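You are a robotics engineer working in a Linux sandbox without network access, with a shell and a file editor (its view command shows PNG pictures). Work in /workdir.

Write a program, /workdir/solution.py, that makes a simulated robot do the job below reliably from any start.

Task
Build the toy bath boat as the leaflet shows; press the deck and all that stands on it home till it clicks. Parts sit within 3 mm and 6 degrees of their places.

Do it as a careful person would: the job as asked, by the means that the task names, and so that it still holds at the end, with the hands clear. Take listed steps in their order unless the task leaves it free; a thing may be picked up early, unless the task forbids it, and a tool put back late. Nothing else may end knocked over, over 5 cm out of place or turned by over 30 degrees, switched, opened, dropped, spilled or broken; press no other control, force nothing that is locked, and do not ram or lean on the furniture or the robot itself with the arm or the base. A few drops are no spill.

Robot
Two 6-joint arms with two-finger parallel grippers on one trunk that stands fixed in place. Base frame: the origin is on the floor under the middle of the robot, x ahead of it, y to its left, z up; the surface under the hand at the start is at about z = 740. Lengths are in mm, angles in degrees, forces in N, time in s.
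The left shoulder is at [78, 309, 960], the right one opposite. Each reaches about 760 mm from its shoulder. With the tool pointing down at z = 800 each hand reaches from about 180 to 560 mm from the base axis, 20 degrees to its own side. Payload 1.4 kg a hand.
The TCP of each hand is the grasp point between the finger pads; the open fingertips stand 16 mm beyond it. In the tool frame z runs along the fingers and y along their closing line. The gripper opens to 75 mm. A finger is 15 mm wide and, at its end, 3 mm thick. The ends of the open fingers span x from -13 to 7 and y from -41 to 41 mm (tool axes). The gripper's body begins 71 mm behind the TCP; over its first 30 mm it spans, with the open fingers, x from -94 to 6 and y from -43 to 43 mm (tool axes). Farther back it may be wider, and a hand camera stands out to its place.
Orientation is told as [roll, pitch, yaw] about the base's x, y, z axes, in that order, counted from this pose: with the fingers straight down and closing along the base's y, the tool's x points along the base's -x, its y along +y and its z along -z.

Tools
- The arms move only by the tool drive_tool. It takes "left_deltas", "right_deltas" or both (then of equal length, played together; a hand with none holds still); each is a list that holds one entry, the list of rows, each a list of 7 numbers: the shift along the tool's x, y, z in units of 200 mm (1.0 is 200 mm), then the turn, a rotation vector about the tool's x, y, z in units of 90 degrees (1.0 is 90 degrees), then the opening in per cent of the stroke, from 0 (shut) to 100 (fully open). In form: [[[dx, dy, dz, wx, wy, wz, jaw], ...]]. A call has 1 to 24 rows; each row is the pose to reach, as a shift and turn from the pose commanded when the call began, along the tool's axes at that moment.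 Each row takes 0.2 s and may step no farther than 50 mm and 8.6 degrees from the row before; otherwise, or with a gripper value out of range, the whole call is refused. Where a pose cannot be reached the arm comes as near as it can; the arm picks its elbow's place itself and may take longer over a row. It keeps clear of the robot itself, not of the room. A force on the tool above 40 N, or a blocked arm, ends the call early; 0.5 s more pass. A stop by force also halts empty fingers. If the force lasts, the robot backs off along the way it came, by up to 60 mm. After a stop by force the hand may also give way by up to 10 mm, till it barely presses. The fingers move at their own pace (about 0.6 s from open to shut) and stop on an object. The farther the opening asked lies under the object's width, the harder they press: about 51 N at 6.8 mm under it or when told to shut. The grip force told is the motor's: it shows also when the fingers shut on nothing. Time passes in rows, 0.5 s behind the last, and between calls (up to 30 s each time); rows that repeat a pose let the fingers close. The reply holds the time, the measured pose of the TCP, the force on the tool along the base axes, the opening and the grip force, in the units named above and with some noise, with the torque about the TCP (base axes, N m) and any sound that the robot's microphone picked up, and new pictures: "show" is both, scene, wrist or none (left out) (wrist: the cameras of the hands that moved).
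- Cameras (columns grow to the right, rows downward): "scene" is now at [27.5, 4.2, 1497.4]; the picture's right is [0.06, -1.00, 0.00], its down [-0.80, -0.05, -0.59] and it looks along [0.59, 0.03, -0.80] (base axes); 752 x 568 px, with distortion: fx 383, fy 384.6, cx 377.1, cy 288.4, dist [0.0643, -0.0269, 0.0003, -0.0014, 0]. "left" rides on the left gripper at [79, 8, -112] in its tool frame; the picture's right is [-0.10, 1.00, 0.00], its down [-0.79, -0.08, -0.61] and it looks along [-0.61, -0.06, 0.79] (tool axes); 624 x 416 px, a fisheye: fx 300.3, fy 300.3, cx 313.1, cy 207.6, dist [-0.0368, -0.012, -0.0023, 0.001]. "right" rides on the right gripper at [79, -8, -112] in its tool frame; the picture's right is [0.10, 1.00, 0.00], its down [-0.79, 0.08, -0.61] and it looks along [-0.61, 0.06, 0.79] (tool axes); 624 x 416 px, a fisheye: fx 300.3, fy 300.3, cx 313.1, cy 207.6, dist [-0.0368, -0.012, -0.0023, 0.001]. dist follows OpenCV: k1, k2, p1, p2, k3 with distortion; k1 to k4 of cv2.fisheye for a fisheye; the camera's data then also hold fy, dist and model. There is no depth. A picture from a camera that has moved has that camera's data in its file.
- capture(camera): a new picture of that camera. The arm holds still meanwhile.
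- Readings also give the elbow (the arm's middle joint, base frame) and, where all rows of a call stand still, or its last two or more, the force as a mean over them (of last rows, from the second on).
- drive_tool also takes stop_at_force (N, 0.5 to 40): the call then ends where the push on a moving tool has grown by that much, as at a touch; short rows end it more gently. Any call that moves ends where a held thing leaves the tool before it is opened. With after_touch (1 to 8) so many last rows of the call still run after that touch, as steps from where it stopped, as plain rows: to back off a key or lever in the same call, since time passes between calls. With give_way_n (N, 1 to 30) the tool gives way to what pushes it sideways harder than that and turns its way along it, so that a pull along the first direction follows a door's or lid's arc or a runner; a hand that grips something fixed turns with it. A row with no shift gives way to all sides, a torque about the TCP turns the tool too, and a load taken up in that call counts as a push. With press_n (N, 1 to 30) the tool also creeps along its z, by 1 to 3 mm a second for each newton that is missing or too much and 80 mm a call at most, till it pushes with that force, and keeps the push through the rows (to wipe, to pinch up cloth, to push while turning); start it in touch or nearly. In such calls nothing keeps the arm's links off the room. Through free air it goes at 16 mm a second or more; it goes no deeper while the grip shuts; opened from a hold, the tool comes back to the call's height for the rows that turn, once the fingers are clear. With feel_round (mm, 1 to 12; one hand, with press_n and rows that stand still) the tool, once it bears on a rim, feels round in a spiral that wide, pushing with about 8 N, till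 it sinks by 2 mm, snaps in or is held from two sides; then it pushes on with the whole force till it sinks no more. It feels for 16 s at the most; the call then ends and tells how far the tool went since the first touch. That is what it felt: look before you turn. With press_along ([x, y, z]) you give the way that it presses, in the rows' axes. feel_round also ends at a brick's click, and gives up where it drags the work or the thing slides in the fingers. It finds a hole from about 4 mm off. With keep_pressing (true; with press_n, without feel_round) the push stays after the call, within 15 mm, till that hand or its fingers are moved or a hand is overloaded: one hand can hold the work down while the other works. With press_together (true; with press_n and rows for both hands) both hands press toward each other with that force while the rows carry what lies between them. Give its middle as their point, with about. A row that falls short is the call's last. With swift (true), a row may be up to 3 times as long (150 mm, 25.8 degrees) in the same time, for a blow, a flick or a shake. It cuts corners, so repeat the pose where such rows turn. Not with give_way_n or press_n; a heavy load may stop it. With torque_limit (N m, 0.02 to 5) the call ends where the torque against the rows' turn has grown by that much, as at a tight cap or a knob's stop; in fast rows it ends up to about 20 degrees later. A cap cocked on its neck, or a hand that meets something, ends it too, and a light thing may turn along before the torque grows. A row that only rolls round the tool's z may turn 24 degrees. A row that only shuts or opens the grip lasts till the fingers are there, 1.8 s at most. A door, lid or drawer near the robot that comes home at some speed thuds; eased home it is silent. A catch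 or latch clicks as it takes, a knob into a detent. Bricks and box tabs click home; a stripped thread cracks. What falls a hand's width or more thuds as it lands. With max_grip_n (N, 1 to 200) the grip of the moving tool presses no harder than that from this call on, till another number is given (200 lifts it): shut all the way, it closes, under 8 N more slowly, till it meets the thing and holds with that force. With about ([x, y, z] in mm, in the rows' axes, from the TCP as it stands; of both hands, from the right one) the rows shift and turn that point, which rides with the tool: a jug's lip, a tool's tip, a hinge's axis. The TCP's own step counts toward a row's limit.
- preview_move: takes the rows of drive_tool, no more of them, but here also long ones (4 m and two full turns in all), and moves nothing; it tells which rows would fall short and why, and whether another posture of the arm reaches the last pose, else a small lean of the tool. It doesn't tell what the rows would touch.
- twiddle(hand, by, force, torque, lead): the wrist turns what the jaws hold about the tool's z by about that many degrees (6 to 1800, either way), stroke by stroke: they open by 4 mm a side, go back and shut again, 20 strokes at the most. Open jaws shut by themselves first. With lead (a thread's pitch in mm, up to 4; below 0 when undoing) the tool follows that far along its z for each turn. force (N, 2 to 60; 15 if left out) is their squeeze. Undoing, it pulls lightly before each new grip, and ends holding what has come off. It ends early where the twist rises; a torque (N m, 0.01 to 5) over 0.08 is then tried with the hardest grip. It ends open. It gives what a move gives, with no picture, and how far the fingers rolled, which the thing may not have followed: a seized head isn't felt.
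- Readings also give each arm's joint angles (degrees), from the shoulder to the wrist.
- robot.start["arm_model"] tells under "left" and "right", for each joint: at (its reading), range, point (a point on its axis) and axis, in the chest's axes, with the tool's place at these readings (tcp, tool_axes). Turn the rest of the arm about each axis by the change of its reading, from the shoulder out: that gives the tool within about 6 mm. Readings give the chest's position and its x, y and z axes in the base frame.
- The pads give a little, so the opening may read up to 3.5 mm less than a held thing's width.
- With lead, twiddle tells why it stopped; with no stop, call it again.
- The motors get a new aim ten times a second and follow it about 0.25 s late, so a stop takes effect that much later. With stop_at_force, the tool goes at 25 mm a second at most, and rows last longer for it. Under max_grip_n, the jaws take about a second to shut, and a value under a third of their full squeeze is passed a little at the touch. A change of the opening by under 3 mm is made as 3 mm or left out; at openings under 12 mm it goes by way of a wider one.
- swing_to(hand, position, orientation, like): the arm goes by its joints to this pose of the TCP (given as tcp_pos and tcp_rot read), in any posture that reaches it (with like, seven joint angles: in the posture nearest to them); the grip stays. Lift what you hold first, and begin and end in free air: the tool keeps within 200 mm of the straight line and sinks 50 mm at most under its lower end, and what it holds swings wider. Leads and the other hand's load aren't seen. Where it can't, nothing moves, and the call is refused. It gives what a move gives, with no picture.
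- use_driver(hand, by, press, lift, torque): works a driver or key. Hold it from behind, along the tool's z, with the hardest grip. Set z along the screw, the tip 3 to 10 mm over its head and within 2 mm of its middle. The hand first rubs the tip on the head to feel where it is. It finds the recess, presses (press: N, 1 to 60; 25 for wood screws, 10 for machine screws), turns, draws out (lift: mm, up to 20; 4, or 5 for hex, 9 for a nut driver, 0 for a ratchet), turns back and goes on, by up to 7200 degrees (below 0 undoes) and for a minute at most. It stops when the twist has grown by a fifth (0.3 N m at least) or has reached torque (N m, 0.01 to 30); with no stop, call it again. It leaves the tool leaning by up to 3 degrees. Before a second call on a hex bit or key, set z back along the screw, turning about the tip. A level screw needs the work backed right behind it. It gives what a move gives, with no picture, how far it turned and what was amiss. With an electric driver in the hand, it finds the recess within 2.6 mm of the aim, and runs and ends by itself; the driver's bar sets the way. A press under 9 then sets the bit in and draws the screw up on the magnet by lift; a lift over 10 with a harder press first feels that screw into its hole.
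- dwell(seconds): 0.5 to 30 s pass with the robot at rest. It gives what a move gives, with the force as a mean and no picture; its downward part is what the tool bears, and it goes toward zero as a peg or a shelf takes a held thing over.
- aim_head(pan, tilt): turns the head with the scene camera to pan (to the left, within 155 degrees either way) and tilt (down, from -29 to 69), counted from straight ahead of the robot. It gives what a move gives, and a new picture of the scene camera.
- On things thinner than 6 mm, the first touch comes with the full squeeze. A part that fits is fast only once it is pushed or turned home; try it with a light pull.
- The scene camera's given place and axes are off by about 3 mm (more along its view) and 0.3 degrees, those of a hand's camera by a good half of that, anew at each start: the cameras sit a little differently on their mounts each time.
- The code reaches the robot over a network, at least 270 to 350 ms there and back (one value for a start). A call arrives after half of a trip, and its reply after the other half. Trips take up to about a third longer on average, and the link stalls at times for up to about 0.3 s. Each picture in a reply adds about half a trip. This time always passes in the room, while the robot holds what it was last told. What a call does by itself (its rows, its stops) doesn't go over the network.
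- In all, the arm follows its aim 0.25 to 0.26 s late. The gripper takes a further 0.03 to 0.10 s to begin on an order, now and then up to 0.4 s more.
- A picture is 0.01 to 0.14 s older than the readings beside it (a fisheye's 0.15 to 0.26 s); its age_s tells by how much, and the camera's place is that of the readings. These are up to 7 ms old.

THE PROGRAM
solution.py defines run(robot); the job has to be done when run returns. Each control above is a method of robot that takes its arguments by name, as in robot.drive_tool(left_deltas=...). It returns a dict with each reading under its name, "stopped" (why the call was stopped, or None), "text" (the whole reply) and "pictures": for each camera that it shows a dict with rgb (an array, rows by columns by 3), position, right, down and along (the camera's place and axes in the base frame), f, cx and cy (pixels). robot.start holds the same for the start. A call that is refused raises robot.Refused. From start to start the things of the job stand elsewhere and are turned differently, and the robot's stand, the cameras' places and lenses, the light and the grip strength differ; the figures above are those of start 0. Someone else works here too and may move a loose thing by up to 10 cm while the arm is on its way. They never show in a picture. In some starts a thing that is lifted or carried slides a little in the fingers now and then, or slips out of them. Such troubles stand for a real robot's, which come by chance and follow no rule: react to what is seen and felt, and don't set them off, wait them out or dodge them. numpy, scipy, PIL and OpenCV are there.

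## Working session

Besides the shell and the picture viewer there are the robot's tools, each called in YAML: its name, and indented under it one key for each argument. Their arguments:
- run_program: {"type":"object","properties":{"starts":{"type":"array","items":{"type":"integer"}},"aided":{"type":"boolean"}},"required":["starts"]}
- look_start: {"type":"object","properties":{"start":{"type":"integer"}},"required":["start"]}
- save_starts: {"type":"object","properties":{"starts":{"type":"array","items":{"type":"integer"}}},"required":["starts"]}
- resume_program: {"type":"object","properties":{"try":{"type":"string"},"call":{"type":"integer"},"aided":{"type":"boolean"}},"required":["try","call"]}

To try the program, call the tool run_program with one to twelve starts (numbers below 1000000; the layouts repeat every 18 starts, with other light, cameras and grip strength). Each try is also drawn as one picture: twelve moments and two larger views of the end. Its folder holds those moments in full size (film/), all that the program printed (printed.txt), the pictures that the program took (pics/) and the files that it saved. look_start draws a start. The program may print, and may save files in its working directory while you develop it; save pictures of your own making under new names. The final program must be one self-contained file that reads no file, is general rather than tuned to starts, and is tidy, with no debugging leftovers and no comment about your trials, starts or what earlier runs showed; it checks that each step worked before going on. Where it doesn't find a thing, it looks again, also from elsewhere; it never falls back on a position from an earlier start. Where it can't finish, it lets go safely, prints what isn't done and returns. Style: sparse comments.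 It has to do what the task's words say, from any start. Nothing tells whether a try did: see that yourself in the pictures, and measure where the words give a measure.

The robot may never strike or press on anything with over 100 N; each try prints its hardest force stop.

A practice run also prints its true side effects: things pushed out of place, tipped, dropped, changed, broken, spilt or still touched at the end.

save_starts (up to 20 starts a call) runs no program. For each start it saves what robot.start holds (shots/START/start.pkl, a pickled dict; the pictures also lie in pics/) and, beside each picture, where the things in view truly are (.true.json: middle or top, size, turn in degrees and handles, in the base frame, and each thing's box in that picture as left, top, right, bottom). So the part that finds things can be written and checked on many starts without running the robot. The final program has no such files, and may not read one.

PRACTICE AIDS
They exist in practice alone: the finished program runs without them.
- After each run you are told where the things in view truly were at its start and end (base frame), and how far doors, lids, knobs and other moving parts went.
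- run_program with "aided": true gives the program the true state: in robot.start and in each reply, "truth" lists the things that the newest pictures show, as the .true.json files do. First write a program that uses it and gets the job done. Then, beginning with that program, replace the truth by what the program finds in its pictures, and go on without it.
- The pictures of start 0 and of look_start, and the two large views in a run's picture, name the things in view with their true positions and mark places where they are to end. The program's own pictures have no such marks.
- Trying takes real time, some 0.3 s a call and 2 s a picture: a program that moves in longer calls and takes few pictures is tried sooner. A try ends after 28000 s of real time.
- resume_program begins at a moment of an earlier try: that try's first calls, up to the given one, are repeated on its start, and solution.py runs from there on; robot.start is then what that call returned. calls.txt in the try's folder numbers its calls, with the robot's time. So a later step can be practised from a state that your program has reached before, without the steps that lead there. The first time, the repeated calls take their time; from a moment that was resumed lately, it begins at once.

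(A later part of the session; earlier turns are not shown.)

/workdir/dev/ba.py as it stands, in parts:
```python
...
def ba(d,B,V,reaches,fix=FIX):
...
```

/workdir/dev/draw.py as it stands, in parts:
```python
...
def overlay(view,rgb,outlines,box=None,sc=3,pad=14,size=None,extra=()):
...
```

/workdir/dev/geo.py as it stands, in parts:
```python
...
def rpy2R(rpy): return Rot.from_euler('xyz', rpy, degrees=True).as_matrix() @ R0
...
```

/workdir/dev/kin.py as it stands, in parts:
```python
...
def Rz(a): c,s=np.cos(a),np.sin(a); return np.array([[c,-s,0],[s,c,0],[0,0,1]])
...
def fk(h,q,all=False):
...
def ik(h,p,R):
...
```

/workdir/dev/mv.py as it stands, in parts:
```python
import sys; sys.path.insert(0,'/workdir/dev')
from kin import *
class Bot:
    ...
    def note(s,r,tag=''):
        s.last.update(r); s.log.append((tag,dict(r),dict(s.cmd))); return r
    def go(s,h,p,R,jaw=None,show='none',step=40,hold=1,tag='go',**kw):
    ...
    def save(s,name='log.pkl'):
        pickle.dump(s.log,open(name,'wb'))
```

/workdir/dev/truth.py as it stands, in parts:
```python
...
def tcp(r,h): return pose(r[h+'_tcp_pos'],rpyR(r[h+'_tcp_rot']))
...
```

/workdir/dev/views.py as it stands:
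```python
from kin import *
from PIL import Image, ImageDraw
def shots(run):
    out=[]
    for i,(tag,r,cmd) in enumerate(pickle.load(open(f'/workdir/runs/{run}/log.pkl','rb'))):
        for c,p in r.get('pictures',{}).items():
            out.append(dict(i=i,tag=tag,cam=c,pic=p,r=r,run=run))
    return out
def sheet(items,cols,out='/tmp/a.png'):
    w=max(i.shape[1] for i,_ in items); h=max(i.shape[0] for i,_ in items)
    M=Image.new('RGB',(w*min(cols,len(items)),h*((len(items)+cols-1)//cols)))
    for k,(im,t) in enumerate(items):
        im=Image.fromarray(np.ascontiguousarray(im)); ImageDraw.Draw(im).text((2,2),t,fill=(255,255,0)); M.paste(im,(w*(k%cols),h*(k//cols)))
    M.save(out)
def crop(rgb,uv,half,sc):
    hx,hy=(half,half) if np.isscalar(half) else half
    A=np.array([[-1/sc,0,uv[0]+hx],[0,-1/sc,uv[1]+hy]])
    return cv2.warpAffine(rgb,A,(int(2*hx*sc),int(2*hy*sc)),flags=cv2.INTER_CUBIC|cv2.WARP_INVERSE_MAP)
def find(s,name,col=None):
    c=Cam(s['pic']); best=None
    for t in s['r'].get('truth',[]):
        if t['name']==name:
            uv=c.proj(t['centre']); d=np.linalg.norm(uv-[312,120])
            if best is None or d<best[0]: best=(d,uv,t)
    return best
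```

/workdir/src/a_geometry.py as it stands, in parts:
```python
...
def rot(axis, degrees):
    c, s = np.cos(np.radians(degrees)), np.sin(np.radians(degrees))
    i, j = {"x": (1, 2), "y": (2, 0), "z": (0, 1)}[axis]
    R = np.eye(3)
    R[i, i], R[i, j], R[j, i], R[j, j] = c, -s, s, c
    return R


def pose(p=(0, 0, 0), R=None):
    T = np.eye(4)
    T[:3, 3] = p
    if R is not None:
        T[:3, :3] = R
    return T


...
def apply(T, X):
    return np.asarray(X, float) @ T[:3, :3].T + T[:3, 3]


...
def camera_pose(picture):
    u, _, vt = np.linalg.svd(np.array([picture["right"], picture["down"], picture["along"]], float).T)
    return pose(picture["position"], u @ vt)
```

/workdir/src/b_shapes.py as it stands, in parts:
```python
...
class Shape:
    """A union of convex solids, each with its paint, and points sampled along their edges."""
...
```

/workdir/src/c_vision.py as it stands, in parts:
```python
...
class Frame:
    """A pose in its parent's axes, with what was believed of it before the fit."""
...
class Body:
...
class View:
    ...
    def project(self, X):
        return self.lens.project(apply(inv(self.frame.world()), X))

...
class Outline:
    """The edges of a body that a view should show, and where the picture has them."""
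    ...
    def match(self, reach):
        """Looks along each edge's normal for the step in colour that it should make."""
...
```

```bash
cd /workdir
cat > solution.py <<'EOF'
import sys,os; sys.path.insert(0,'/workdir/dev')
from mv import *
def run(robot):
    b=Bot(robot); h='left'; R=rpy2R([0,0,0]); p=np.array([370,130,850.])
    def rep(tag):
        P,Q=b.pose(h); c=b.cmd[h]; r=b.last
        print(tag.ljust(10),'pos',P-p,'lag',c[0]-P,'dq',ik(h,*c)-ik(h,P,Q),'F',r[h+'_ft_force'],r['stopped'] or '')
    b.go(h,p,R); rep('go')
    b.note(robot.dwell(seconds=2)); rep('dwell')
    for ax in range(3):
        e=np.eye(3)[ax]
        for k in (1,2,3,5,10,9,8,7,5,0):
            b.go(h,p+e*k,R,hold=0); rep(f'{ax} {k}')
    b.go(h,p,R,jaw=0,hold=3)
    b.go(h,[370,130,775],R); rep('low')
    for z in (760,755,750,745,740,730,720,750,775):
        b.go(h,[370,130,z],R,step=5); rep(f'z{z}')
    b.go(h,[370,130,762],R); 
    for f in (5,15,30):
        r=b.note(robot.drive_tool(left_deltas=[[[0,0,0,0,0,0,0]]*12],press_n=f,show='none')); rep(f'press{f}'); print([l for l in r['text'].split('\n') if ':' not in l or 'press' in l or 'time' in l])
        r=b.note(robot.drive_tool(left_deltas=[[[0,0,0,0,0,0,0]]*2],show='none')); rep('after')
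    b.go(h,[370,130,792],R); rep('up30')
    b.go(h,[370,130,860],R); rep('up')
    b.go(h,[330,60,900],rpy2R([0,0,0]),jaw=100,show='wrist')
    for jaw,yaw in ((100,0),(30,0),(0,0),(100,60),(100,-70),(30,-70)):
        b.go('left',[380,40,900],rpy2R([0,0,yaw]),jaw=jaw,hold=4,show='wrist',tag='own')
        b.go('right',[380,-95,890],Rz(np.radians(90))@rpy2R([0,-45,0]),hold=2,show='wrist',tag='other')
    b.save()
EOF
```

```text
(no output)
```

run_program:
  starts: [1]
  aided: true

```text
start 1: the program ran to its end; ended at 101 s after 65 calls; force stops 0; side effects: none; picture: runs/005_start1/film.png
truly, at the start (base frame, mm): red boat hull middle [486.0, -91.0, 760.0], turned 161.0 degrees; steel ballast block middle [687.0, 366.0, 749.0], turned 53.0 degrees; green paddle axle middle [660.0, 251.0, 765.0], turned 125.0 degrees; orange life ring middle [469.0, 201.0, 744.0], turned -143.0 degrees; orange life ring middle [629.0, -4.0, 744.0], turned 171.0 degrees; beige boat deck middle [716.0, 26.0, 757.0], turned 103.0 degrees; black bollard middle [461.0, 269.0, 748.0], turned 23.0 degrees; black bollard middle [570.0, 92.0, 748.0], turned -86.0 degrees; white cabin middle [699.0, -150.0, 758.0], turned 160.0 degrees; blue wheelhouse middle [416.0, -308.0, 753.0], turned -113.0 degrees; red roof middle [485.0, -331.0, 749.0], turned -110.0 degrees; green beacon middle [429.0, -391.0, 749.0], turned 4.0 degrees; white mast middle [634.0, -293.0, 795.0], turned -71.0 degrees; blue pennant middle [367.0, -397.0, 744.0], turned 69.0 degrees; yellow smokestack middle [547.0, 37.0, 749.0], turned -41.0 degrees; yellow smokestack middle [552.0, -356.0, 749.0], turned 71.0 degrees
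truly, at the end (base frame, mm): red boat hull middle [486.0, -91.0, 760.0], turned 161.0 degrees; steel ballast block middle [687.0, 366.0, 749.0], turned 53.0 degrees; green paddle axle middle [660.0, 251.0, 765.0], turned 125.0 degrees; orange life ring middle [469.0, 201.0, 744.0], turned -143.0 degrees; orange life ring middle [629.0, -4.0, 744.0], turned 171.0 degrees; beige boat deck middle [716.0, 26.0, 757.0], turned 103.0 degrees; black bollard middle [461.0, 269.0, 748.0], turned 23.0 degrees; black bollard middle [570.0, 92.0, 748.0], turned -86.0 degrees; white cabin middle [699.0, -150.0, 758.0], turned 160.0 degrees; blue wheelhouse middle [416.0, -308.0, 753.0], turned -113.0 degrees; red roof middle [485.0, -331.0, 749.0], turned -110.0 degrees; green beacon middle [429.0, -391.0, 749.0], turned 4.0 degrees; blue pennant middle [367.0, -397.0, 744.0], turned 69.0 degrees; yellow smokestack middle [547.0, 37.0, 749.0], turned -41.0 degrees
06 -0.04  0.31 -0.13  0.05  0.04] F [-0.2, -0.4, 0.7] 
2 0        pos [ 0.4 -0.9  2. ] lag [-0.4  0.9 -2. ] dq [-0.05  0.25  0.13 -0.11  0.09 -0.05] F [0.7, 0.3, 1.3] 
low        pos [ -0.1  -1.4 -74.3] lag [ 0.1  1.4 -0.7] dq [-0.23  0.33 -0.33  0.4  -0.08 -0.23] F [1.6, 0.1, 0.1] 
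z760       pos [  0.3  -1.  -88.6] lag [-0.3  1.  -1.4] dq [-0.15  0.4  -0.26  0.26 -0.08 -0.15] F [0.0, -0.1, 1.0] 
z755       pos [ -0.4  -0.9 -94.4] lag [ 0.4  0.9 -0.6] dq [-0.2   0.3  -0.33  0.3  -0.13 -0.2 ] F [0.5, -0.3, 0.5] 
z750       pos [ -0.3  -0.8 -94.6] lag [ 0.3  0.8 -5.4] dq [-0.15  0.89 -0.07 -0.64 -0.09 -0.25] F [-2.8, 1.5, 2.9] 
z745       pos [ -0.1  -0.5 -94.9] lag [  0.1   0.5 -10.1] dq [-0.1   1.55  0.06 -1.42 -0.09 -0.2 ] F [-2.2, 1.2, 5.1] 
z740       pos [ -0.2  -0.5 -95.1] lag [  0.2   0.5 -14.9] dq [-0.1   2.18  0.25 -2.33 -0.04 -0.1 ] F [-3.3, 0.8, 8.7] 
z730       pos [  0.   -0.8 -95.8] lag [  0.    0.8 -24.2] dq [-0.03  3.31  0.76 -4.2   0.18 -0.03] F [-4.1, 1.9, 12.5] 
z720       pos [  0.1  -0.8 -96.2] lag [ -0.1   0.8 -33.8] dq [-0.01  4.32  1.54 -6.53  0.21 -0.01] F [-2.8, 2.0, 18.6] 
z750       pos [ -0.1  -0.8 -94.3] lag [ 0.1  0.8 -5.7] dq [ 0.02  0.59  0.49 -1.26  0.31  0.02] F [1.3, -0.7, 2.7] 
z775       pos [ -1.6   0.  -77.3] lag [1.6 0.  2.3] dq [ 0.03 -0.39 -0.04  0.02  0.31  0.03] F [-1.8, 0.6, -0.7] 
press5     pos [  1.2  -1.1 -94.9] lag [-1.2  1.1  6.9] dq [ 0.05 -0.93 -0.2   1.49  0.27  0.05] F [-0.4, 0.4, 5.9] 
['time_s: 58.5']
after      pos [  1.1  -1.2 -95. ] lag [-1.1  1.2  7. ] dq [ 0.05 -1.01 -0.1   1.38  0.32  0.05] F [-1.2, 1.5, 6.8] 
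press15    pos [  1.2  -1.3 -95.7] lag [-1.2  1.3  7.7] dq [ 0.02 -1.41  0.4   0.92  0.27  0.02] F [-2.6, 0.7, 16.5] 
['time_s: 63.0']
after      pos [  1.2  -1.3 -95.7] lag [-1.2  1.3  7.7] dq [ 0.06 -1.38  0.34  0.99  0.36  0.06] F [-3.4, 1.5, 15.5] 
press30    pos [  1.   -1.9 -96.9] lag [-1.   1.9  8.9] dq [ 0.25 -2.41  1.67 -0.31  1.05  0.35] F [-4.1, 3.1, 29.2] 
['time_s: 67.4']
after      pos [  1.   -1.9 -96.9] lag [-1.   1.9  8.9] dq [ 0.25 -2.41  1.67 -0.31  1.05  0.35] F [-3.5, 2.8, 29.5] 
up30       pos [  1.1  -1.4 -95.4] lag [-1.1  1.4 37.4] dq [ 0.31 -5.18 -1.13  6.24  1.03  0.41] F [2.1, -0.3, 13.7] 
up         pos [ -3.7  -1.  -54.5] lag [ 3.7  1.  64.5] dq [-0.06 -6.08 -6.46 12.12  0.75  0.04] F [-1.3, 0.6, -1.2] 
stopped None ['left hand out of reach, approached as far as the arm can: row 16 (row 16: the arm would meet the other arm; short by 1.0 mm and 7.0 degrees)']
```

```bash
cd /workdir; head -33 runs/005_start1/printed.txt | cut -c1-110; cd dev; python3 -c "
from views import *
S=[s for s in shots('005_start1') if s['tag'] in('own','other')]
sheet([(S[k]['pic']['rgb'][::-1,::-1],S[k]['tag']) for k in (1,3,7,9,2,4)],3)
"
```

```text
go         pos [-0.5  0.  -0.3] lag [0.5 0.  0.3] dq [ 0.    0.01 -0.1   0.05  0.13  0.2 ] F [-2.2, 0.7, -0.1]
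dwell      pos [-0.4  0.  -0.3] lag [0.4 0.  0.3] dq [ 0.01 -0.01 -0.07  0.04  0.13  0.21] F [-0.9, 0.9, -0.6]
0 1        pos [ 0.9 -0.7 -0.2] lag [0.1 0.7 0.2] dq [-0.06  0.08 -0.16  0.26  0.14  0.14] F [-2.6, 1.3, 0.1] 
0 2        pos [ 2.8 -1.3  1.1] lag [-0.8  1.3 -1.1] dq [-0.1   0.05  0.22 -0.01  0.09  0.1 ] F [-1.4, 1.3, -1
0 3        pos [ 3.  -1.4  0.4] lag [ 0.   1.4 -0.4] dq [-0.15  0.05  0.03  0.09  0.14  0.05] F [3.5, -1.3, -1
0 5        pos [ 5.  -1.   0.7] lag [ 0.   1.  -0.7] dq [-0.07  0.13 -0.01  0.06  0.14 -0.07] F [-3.1, 0.9, 0.
0 10       pos [ 9.9 -2.5  1.2] lag [ 0.1  2.5 -1.2] dq [-0.28  0.04  0.24 -0.11  0.14 -0.18] F [-4.1, 0.7, -0
0 9        pos [10.3 -2.4  1.3] lag [-1.3  2.4 -1.3] dq [-0.19 -0.11  0.53 -0.15  0.1  -0.19] F [-0.6, -0.3, 0
0 8        pos [ 9.8 -2.9  1.4] lag [-1.8  2.9 -1.4] dq [-0.24 -0.25  0.78 -0.26  0.1  -0.13] F [5.7, -2.4, 0.
0 7        pos [ 6.5 -2.  -1.1] lag [0.5 2.  1.1] dq [-0.26 -0.44  0.39 -0.22  0.13 -0.06] F [1.5, -0.3, -1.4]
0 5        pos [ 6.1 -0.9 -1.5] lag [-1.1  0.9  1.5] dq [-0.01 -0.67  0.65 -0.26  0.13  0.09] F [3.3, -2.0, -0
0 0        pos [ 0.6  0.  -2.2] lag [-0.6  0.   2.2] dq [ 0.08 -0.76  0.57 -0.31  0.12  0.18] F [2.4, -1.1, 0.
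1 1        pos [ 0.   0.4 -1.7] lag [0.  0.6 1.7] dq [-0.05 -0.57  0.42 -0.25  0.08  0.05] F [1.9, -0.3, -0.3]
1 2        pos [-1.3  1.4 -1.1] lag [1.3 0.6 1.1] dq [-0.14 -0.28  0.1  -0.23  0.08 -0.04] F [1.8, -1.4, -0.2]
1 3        pos [-2.3  2.6 -1.5] lag [2.3 0.4 1.5] dq [-0.16 -0.11 -0.27 -0.02  0.08 -0.16] F [2.0, -1.1, 0.2] 
1 5        pos [-1.5  4.3 -1.7] lag [1.5 0.7 1.7] dq [-0.15 -0.3  -0.02 -0.09  0.08 -0.15] F [0.9, -1.5, 0.0] 
1 10       pos [-0.9  9.2 -1.1] lag [0.9 0.8 1.1] dq [-0.15 -0.28  0.12 -0.15  0.03 -0.15] F [2.8, -2.1, 1.1] 
1 9        pos [-2.1  7.7 -1. ] lag [2.1 1.3 1. ] dq [-0.29 -0.19 -0.02 -0.19  0.08 -0.09] F [-1.4, 1.1, -0.9]
1 8        pos [-1.3  8.2 -0.8] lag [ 1.3 -0.2  0.8] dq [-0.03 -0.19  0.02 -0.24  0.08  0.07] F [0.2, 0.1, -0.
1 7        pos [-0.6  7.1 -0.1] lag [ 0.6 -0.1  0.1] dq [-0.01 -0.07  0.05 -0.16  0.08  0.19] F [1.1, 0.1, -0.
1 5        pos [-0.9  5.7  0.6] lag [ 0.9 -0.7 -0.6] dq [ 0.06  0.1  -0.05 -0.23  0.08  0.16] F [-1.3, 0.6, 0.
1 0        pos [0.5 0.2 1.9] lag [-0.5 -0.2 -1.9] dq [ 0.09  0.32  0.   -0.05  0.09  0.19] F [-1.7, 0.9, -0.2]
2 1        pos [ 0.8 -0.8  3. ] lag [-0.8  0.8 -2. ] dq [-0.04  0.26  0.13 -0.03  0.05  0.06] F [-1.5, 1.6, -0
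2 2        pos [ 0.8 -0.9  3. ] lag [-0.8  0.9 -1. ] dq [-0.06  0.17  0.03  0.16  0.05  0.04] F [-2.1, 1.0, -0
2 3        pos [ 1.  -0.6  3.1] lag [-1.   0.6 -0.1] dq [ 0.03  0.13 -0.12  0.39  0.14  0.13] F [0.1, 0.2, 0.8
2 5        pos [-0.4  0.   3.5] lag [0.4 0.  1.5] dq [ 0.01 -0.01 -0.35  0.4   0.09  0.01] F [-0.8, -0.3, -1.0
2 10       pos [-2.2  0.4  5.9] lag [ 2.2 -0.4  4.1] dq [-0.04 -0.34 -0.56  0.4   0.13  0.06] F [1.1, -0.9, -1
2 9        pos [-1.5  0.2  5.8] lag [ 1.5 -0.2  3.2] dq [-0.04 -0.33 -0.33  0.26  0.08  0.06] F [0.1, -0.1, -0
2 8        pos [0.  0.4 6.4] lag [ 0.  -0.4  1.6] dq [ 0.09 -0.26 -0.02  0.1   0.09  0.09] F [0.9, -0.9, 1.0] 
2 7        pos [-0.2 -0.3  6.4] lag [0.2 0.3 0.6] dq [-0.03 -0.21  0.15 -0.12  0.09  0.07] F [0.2, 0.5, -0.4] 
2 5        pos [ 0.8 -0.9  5.9] lag [-0.8  0.9 -0.9] dq [-0.06 -0.04  0.31 -0.13  0.05  0.04] F [-0.2, -0.4, 0
2 0        pos [ 0.4 -0.9  2. ] lag [-0.4  0.9 -2. ] dq [-0.05  0.25  0.13 -0.11  0.09 -0.05] F [0.7, 0.3, 1.3
low        pos [ -0.1  -1.4 -74.3] lag [ 0.1  1.4 -0.7] dq [-0.23  0.33 -0.33  0.4  -0.08 -0.23] F [1.6, 0.1, 
```

View /tmp/a.png

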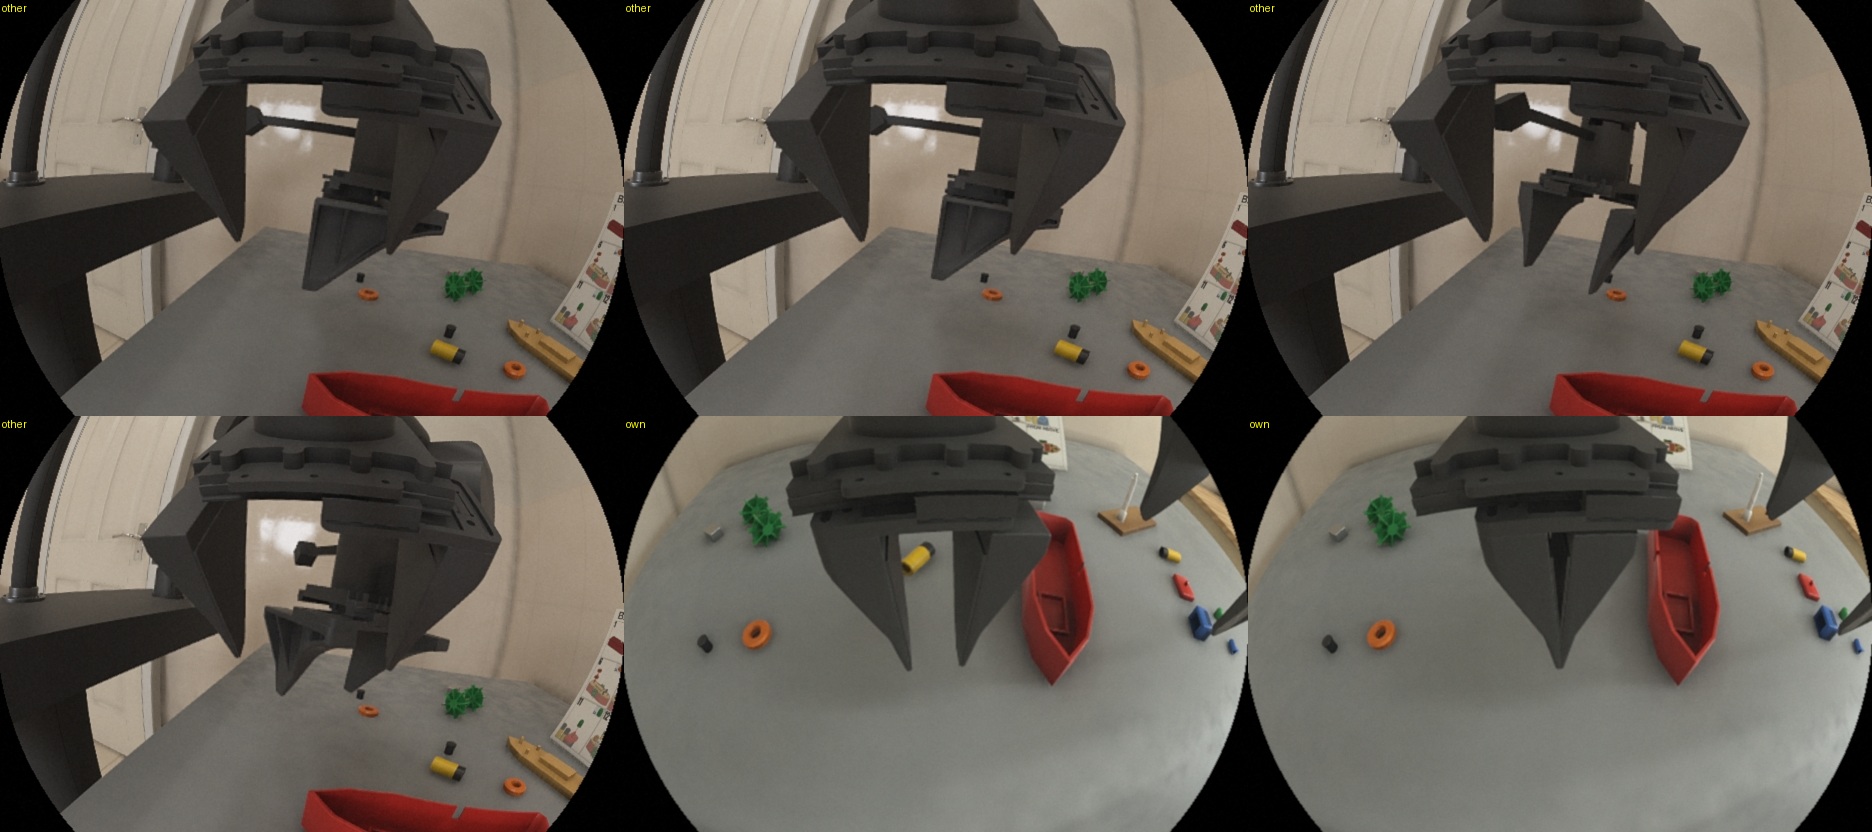

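```bash
cd /workdir
cat > solution.py <<'EOF'
import sys,os; sys.path.insert(0,'/workdir/dev')
from mv import *
DB=np.array([.2,.4,.45,.35,.2,.2])
def run(robot):
    b=Bot(robot); h='left'; R=rpy2R([0,0,40]); p=np.array([370,100,830.])
    b.note(robot.swing_to(hand=h,position=list(p),orientation=[0,0,40])); b.cmd[h]=(p,R); print(b.last['time_s'],b.pose(h)[0]-p)
    def play(qs):
        p0,Q=b.cmd[h]; rows=[]
        for q in qs:
            P,M=fk(h,q); rows.append([float(x) for x in list(Q.T@(P-p0)/200)+list(Rot.from_matrix(Q.T@M).as_rotvec(degrees=True)/90)+[100]])
        r=robot.drive_tool(left_deltas=[rows],show='none'); b.cmd[h]=(P,M); b.note(r)
    rng=np.random.default_rng(0)
    pats={'plain':[0,0],'p2a2':[2*(-1)**i*(1-i/12) for i in range(13)],'p2a4':[4*(-1)**i*(1-i/12) for i in range(13)],'p4a2':[2*(-1)**(i//2)*(1-(i//2)/8) for i in range(17)],
          'p2a1':[1.2*(-1)**i*(1-i/12) for i in range(13)],'p2a2long':[2*(-1)**i*(1-i/22) for i in range(23)],'p2a3short':[3*(-1)**i*(1-i/6) for i in range(7)]}
    for name,pat in pats.items():
        E=[];Eq=[]
        for k in range(8):
            t=p+rng.uniform(-6,6,3); q=ik(h,t,R)
            play([q]+[q+DB*a for a in pat])
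            E.append(b.pose(h)[0]-t); Eq.append(ik(h,*b.pose(h))-q)
        print(name.ljust(10),'mean',np.mean(E,0),'sd',np.std(E,0),'q',np.mean(Eq,0),np.std(Eq,0))
    for gain in (0.5,0.9):
        E=[]
        for k in range(8):
            t=p+rng.uniform(-6,6,3); q=ik(h,t,R); c=q.copy(); e=[]
            for it in range(6):
                play([c]); c=c+gain*(q-ik(h,*b.pose(h))); e.append(np.linalg.norm(b.pose(h)[0]-t))
            E.append(e)
        print('int',gain,np.mean(E,0),np.max(E,0))
    b.save()
EOF
```

```text
(no output)
```

run_program:
  starts: [1]

```text
start 1: the program crashed; ended at 42 s after 18 calls; force stops 0; side effects: none; picture: runs/006_start1/film.png
truly, at the start (base frame, mm): red boat hull middle [486.0, -91.0, 760.0], turned 161.0 degrees; steel ballast block middle [687.0, 366.0, 749.0], turned 53.0 degrees; green paddle axle middle [660.0, 251.0, 765.0], turned 125.0 degrees; orange life ring middle [469.0, 201.0, 744.0], turned -143.0 degrees; orange life ring middle [629.0, -4.0, 744.0], turned 171.0 degrees; beige boat deck middle [716.0, 26.0, 757.0], turned 103.0 degrees; black bollard middle [461.0, 269.0, 748.0], turned 23.0 degrees; black bollard middle [570.0, 92.0, 748.0], turned -86.0 degrees; white cabin middle [699.0, -150.0, 758.0], turned 160.0 degrees; blue wheelhouse middle [416.0, -308.0, 753.0], turned -113.0 degrees; red roof middle [485.0, -331.0, 749.0], turned -110.0 degrees; green beacon middle [429.0, -391.0, 749.0], turned 4.0 degrees; white mast middle [634.0, -293.0, 795.0], turned -71.0 degrees; blue pennant middle [367.0, -397.0, 744.0], turned 69.0 degrees; yellow smokestack middle [547.0, 37.0, 749.0], turned -41.0 degrees; yellow smokestack middle [552.0, -356.0, 749.0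], turned 71.0 degrees
truly, at the end (base frame, mm): red boat hull middle [486.0, -91.0, 760.0], turned 161.0 degrees; steel ballast block middle [687.0, 366.0, 749.0], turned 53.0 degrees; green paddle axle middle [660.0, 251.0, 765.0], turned 125.0 degrees; orange life ring middle [469.0, 201.0, 744.0], turned -143.0 degrees; orange life ring middle [629.0, -4.0, 744.0], turned 171.0 degrees; beige boat deck middle [716.0, 26.0, 757.0], turned 103.0 degrees; black bollard middle [461.0, 269.0, 748.0], turned 23.0 degrees; black bollard middle [570.0, 92.0, 748.0], turned -86.0 degrees; white cabin middle [699.0, -150.0, 758.0], turned 160.0 degrees; blue wheelhouse middle [416.0, -308.0, 753.0], turned -113.0 degrees; red roof middle [485.0, -331.0, 749.0], turned -110.0 degrees; green beacon middle [429.0, -391.0, 749.0], turned 4.0 degrees; white mast middle [634.0, -293.0, 795.0], turned -71.0 degrees; blue pennant middle [367.0, -397.0, 744.0], turned 69.0 degrees; yellow smokestack middle [547.0, 37.0, 749.0], turned -41.0 degrees; yellow smokestack middle [552.0, -356.0, 749.0], turned 71.0 degrees
1.5 [ 2.5 -3.5  3.7]
plain      mean [ 0.06 -0.94  0.04] sd [1.15 0.74 1.83] q [ 0.07  0.21 -0.32  0.21 -0.14 -0.14] [0.13 0.46 0.36 0.26 0.03 0.13]
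p2a2       mean [ 0.19  0.04 -0.1 ] sd [0.55 0.53 0.62] q [-0.02  0.01  0.   -0.04  0.   -0.  ] [0.1  0.15 0.11 0.11 0.05 0.14]
Traceback (most recent call last):
  File "solution.py", line 19, in run
    play([q]+[q+DB*a for a in pat])
    ~~~~^^^^^^^^^^^^^^^^^^^^^^^^^^^
  File "solution.py", line 11, in play
    r=robot.drive_tool(left_deltas=[rows],show='none'); b.cmd[h]=(P,M); b.note(r)
Refused: row 3 steps farther than a row can; nothing moved
```

```bash
cd /workdir; python3 - <<'EOF'
s=open('solution.py').read()
a=s.index("    pats={"); z=s.index("    for name,pat")
s=s[:a]+"""    pats={'p2a2':[2*(-1)**i*(1-i/12) for i in range(13)],'p4a2':[2*(-1)**(i//2)*(1-(i//2)/8) for i in range(17)],
          'p2a1':[1.2*(-1)**i*(1-i/12) for i in range(13)],'p2a2long':[2*(-1)**i*(1-i/22) for i in range(23)],'p2a2short':[2*(-1)**i*(1-i/6) for i in range(7)]}
    pats={**{k:(v,[1,1,1,1,1,1]) for k,v in pats.items() if k!='p2a2'},**{k+'s':(v,[1,1,-1,1,-1,1]) for k,v in pats.items()}}
"""+s[z:]
s=s.replace("for name,pat in","for name,(pat,sg) in").replace("q+DB*a","q+DB*a*np.array(sg)")
open('solution.py','w').write(s)
EOF
```

```text
(no output)
```

run_program:
  starts: [1]
  aided: true

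```text
start 1: the program ran to its end; ended at 387 s after 169 calls; force stops 0; side effects: none; picture: runs/007_start1/film.png
truly, at the start (base frame, mm): red boat hull middle [486.0, -91.0, 760.0], turned 161.0 degrees; steel ballast block middle [687.0, 366.0, 749.0], turned 53.0 degrees; green paddle axle middle [660.0, 251.0, 765.0], turned 125.0 degrees; orange life ring middle [469.0, 201.0, 744.0], turned -143.0 degrees; orange life ring middle [629.0, -4.0, 744.0], turned 171.0 degrees; beige boat deck middle [716.0, 26.0, 757.0], turned 103.0 degrees; black bollard middle [461.0, 269.0, 748.0], turned 23.0 degrees; black bollard middle [570.0, 92.0, 748.0], turned -86.0 degrees; white cabin middle [699.0, -150.0, 758.0], turned 160.0 degrees; blue wheelhouse middle [416.0, -308.0, 753.0], turned -113.0 degrees; red roof middle [485.0, -331.0, 749.0], turned -110.0 degrees; green beacon middle [429.0, -391.0, 749.0], turned 4.0 degrees; white mast middle [634.0, -293.0, 795.0], turned -71.0 degrees; blue pennant middle [367.0, -397.0, 744.0], turned 69.0 degrees; yellow smokestack middle [547.0, 37.0, 749.0], turned -41.0 degrees; yellow smokestack middle [552.0, -356.0, 749.0], turned 71.0 degrees
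truly, at the end (base frame, mm): red boat hull middle [486.0, -91.0, 760.0], turned 161.0 degrees; steel ballast block middle [687.0, 366.0, 749.0], turned 53.0 degrees; green paddle axle middle [660.0, 251.0, 765.0], turned 125.0 degrees; orange life ring middle [469.0, 201.0, 744.0], turned -143.0 degrees; orange life ring middle [629.0, -4.0, 744.0], turned 171.0 degrees; beige boat deck middle [716.0, 26.0, 757.0], turned 103.0 degrees; black bollard middle [461.0, 269.0, 748.0], turned 23.0 degrees; black bollard middle [570.0, 92.0, 748.0], turned -86.0 degrees; white cabin middle [699.0, -150.0, 758.0], turned 160.0 degrees; blue wheelhouse middle [416.0, -308.0, 753.0], turned -113.0 degrees; red roof middle [485.0, -331.0, 749.0], turned -110.0 degrees; green beacon middle [429.0, -391.0, 749.0], turned 4.0 degrees; white mast middle [634.0, -293.0, 795.0], turned -71.0 degrees; blue pennant middle [367.0, -397.0, 744.0], turned 69.0 degrees; yellow smokestack middle [547.0, 37.0, 749.0], turned -41.0 degrees; yellow smokestack middle [552.0, -356.0, 749.0], turned 71.0 degrees
1.5 [ 2.5 -3.6  3.6]
p4a2       mean [ 0.22 -0.13 -0.62] sd [0.49 0.77 0.66] q [ 0.02  0.16 -0.1  -0.01  0.04 -0.01] [0.07 0.09 0.11 0.13 0.08 0.09]
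p2a1       mean [-0.03  0.24 -0.4 ] sd [0.34 0.58 0.54] q [-0.02  0.02  0.06 -0.08  0.02 -0.05] [0.07 0.1  0.2  0.2  0.06 0.07]
p2a2long   mean [-0.18  0.22  0.16] sd [0.79 0.56 1.2 ] q [-0.   -0.02 -0.01  0.08  0.04 -0.01] [0.07 0.12 0.2  0.13 0.03 0.09]
p2a2short  mean [-0.11  0.48 -0.01] sd [0.69 0.68 0.81] q [-0.06 -0.02  0.04  0.02 -0.01 -0.08] [0.11 0.14 0.17 0.17 0.06 0.16]
p2a2s      mean [-0.46  0.15 -0.74] sd [0.37 0.47 0.41] q [ 0.03  0.1   0.03  0.    0.03 -0.02] [0.07 0.13 0.12 0.08 0.05 0.14]
p4a2s      mean [-0.11  0.52 -0.69] sd [0.43 0.54 0.48] q [-0.08  0.12 -0.    0.02 -0.03 -0.05] [0.08 0.13 0.15 0.1  0.08 0.13]
p2a1s      mean [-0.18  0.29 -0.57] sd [0.73 0.32 0.97] q [-0.03  0.06  0.06 -0.04 -0.01 -0.01] [0.03 0.13 0.18 0.12 0.07 0.11]
p2a2longs  mean [ 0.05  0.19 -0.18] sd [0.54 0.17 0.7 ] q [-0.01  0.04 -0.02  0.03  0.05  0.04] [0.04 0.06 0.15 0.14 0.03 0.08]
p2a2shorts mean [ 0.14  0.4  -0.69] sd [0.5  0.66 0.49] q [-0.04  0.12 -0.03 -0.01  0.05 -0.02] [0.09 0.1  0.15 0.13 0.03 0.11]
int 0.5 [3.03 1.69 0.95 0.75 0.97 1.09] [4.89 2.65 1.67 1.11 1.61 2.31]
int 0.9 [2.32 0.98 1.   1.01 1.4  1.57] [3.35 1.9  2.21 2.01 2.01 3.07]
```

```bash
cd /workdir
cd dev; cat > grip.py <<'EOF'
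from truth import *; from draw import *
import json,sys
GD=dict(z0=16,a0=-7,b0=6,t0=3,z1=-12,a1=-30,b1=7,t1=9,u1=4,z2=-58,a2=-80,b2=9,t2=30,u2=12,z3=-71,i0=0,i1=0,i2=0,i3=0,j2=0)
def gbuild(d,w):
    g=type('G',(),d); S=[]
    for s in (-1,1):
        def sec(z,a,b,t,u,i,j): return np.array([(a,s*(w/2+j),z),(b,s*(w/2+i),z),(b,s*(w/2+t),z),(a,s*(w/2+u),z)])
        A=sec(g.z0,g.a0,g.b0,g.t0,g.t0,g.i0,g.i0);B=sec(g.z1,g.a1,g.b1,g.t1,g.u1,g.i1,g.i1);C=sec(g.z2,g.a2,g.b2,g.t2,g.u2,g.i2,g.j2);E=sec(g.z3,g.a2,g.b2,g.t2,g.u2,g.i3,g.j2)
        S+=[(np.r_[A,B],'finger'),(np.r_[B,C,E],'finger')]
    return S
BODY=Shape([(box(-94,6,-46,46,-130,-68),'finger')],10)
if __name__=='__main__':
  d=dict(GD)
  if os.path.exists('grip.json'): d.update(json.load(open('grip.json')))
  S=[s for s in shots('005_start1') if s['tag'] in('own','other')]
  it=[]
  for k in (0,2,4,1,7,9):
    s=S[k]; r=s['r']
    hand=Frame(tcp(r,'left')); 
    v=View(s['pic'],Frame(camera_pose(s['pic'])))
    b=Body(Shape(gbuild(d,r['left_grip_width'])),hand)
    o=Outline(v,b).match(3)
    X=b.shape.points; uv=v.project(apply(hand.T,X))
    box_=(120,130,520,330) if s['tag']=='own' else (190,100,390,270)
    im=overlay(v,(255*(s['pic']['rgb']/255)**.7).astype(np.uint8),[o],box=box_,size=(620,400)); it.append((im,str(k)+' '+str(r['left_grip_width'])))
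  sheet(it,3)
EOF
python3 grip.py
```

```text
(no output)
```

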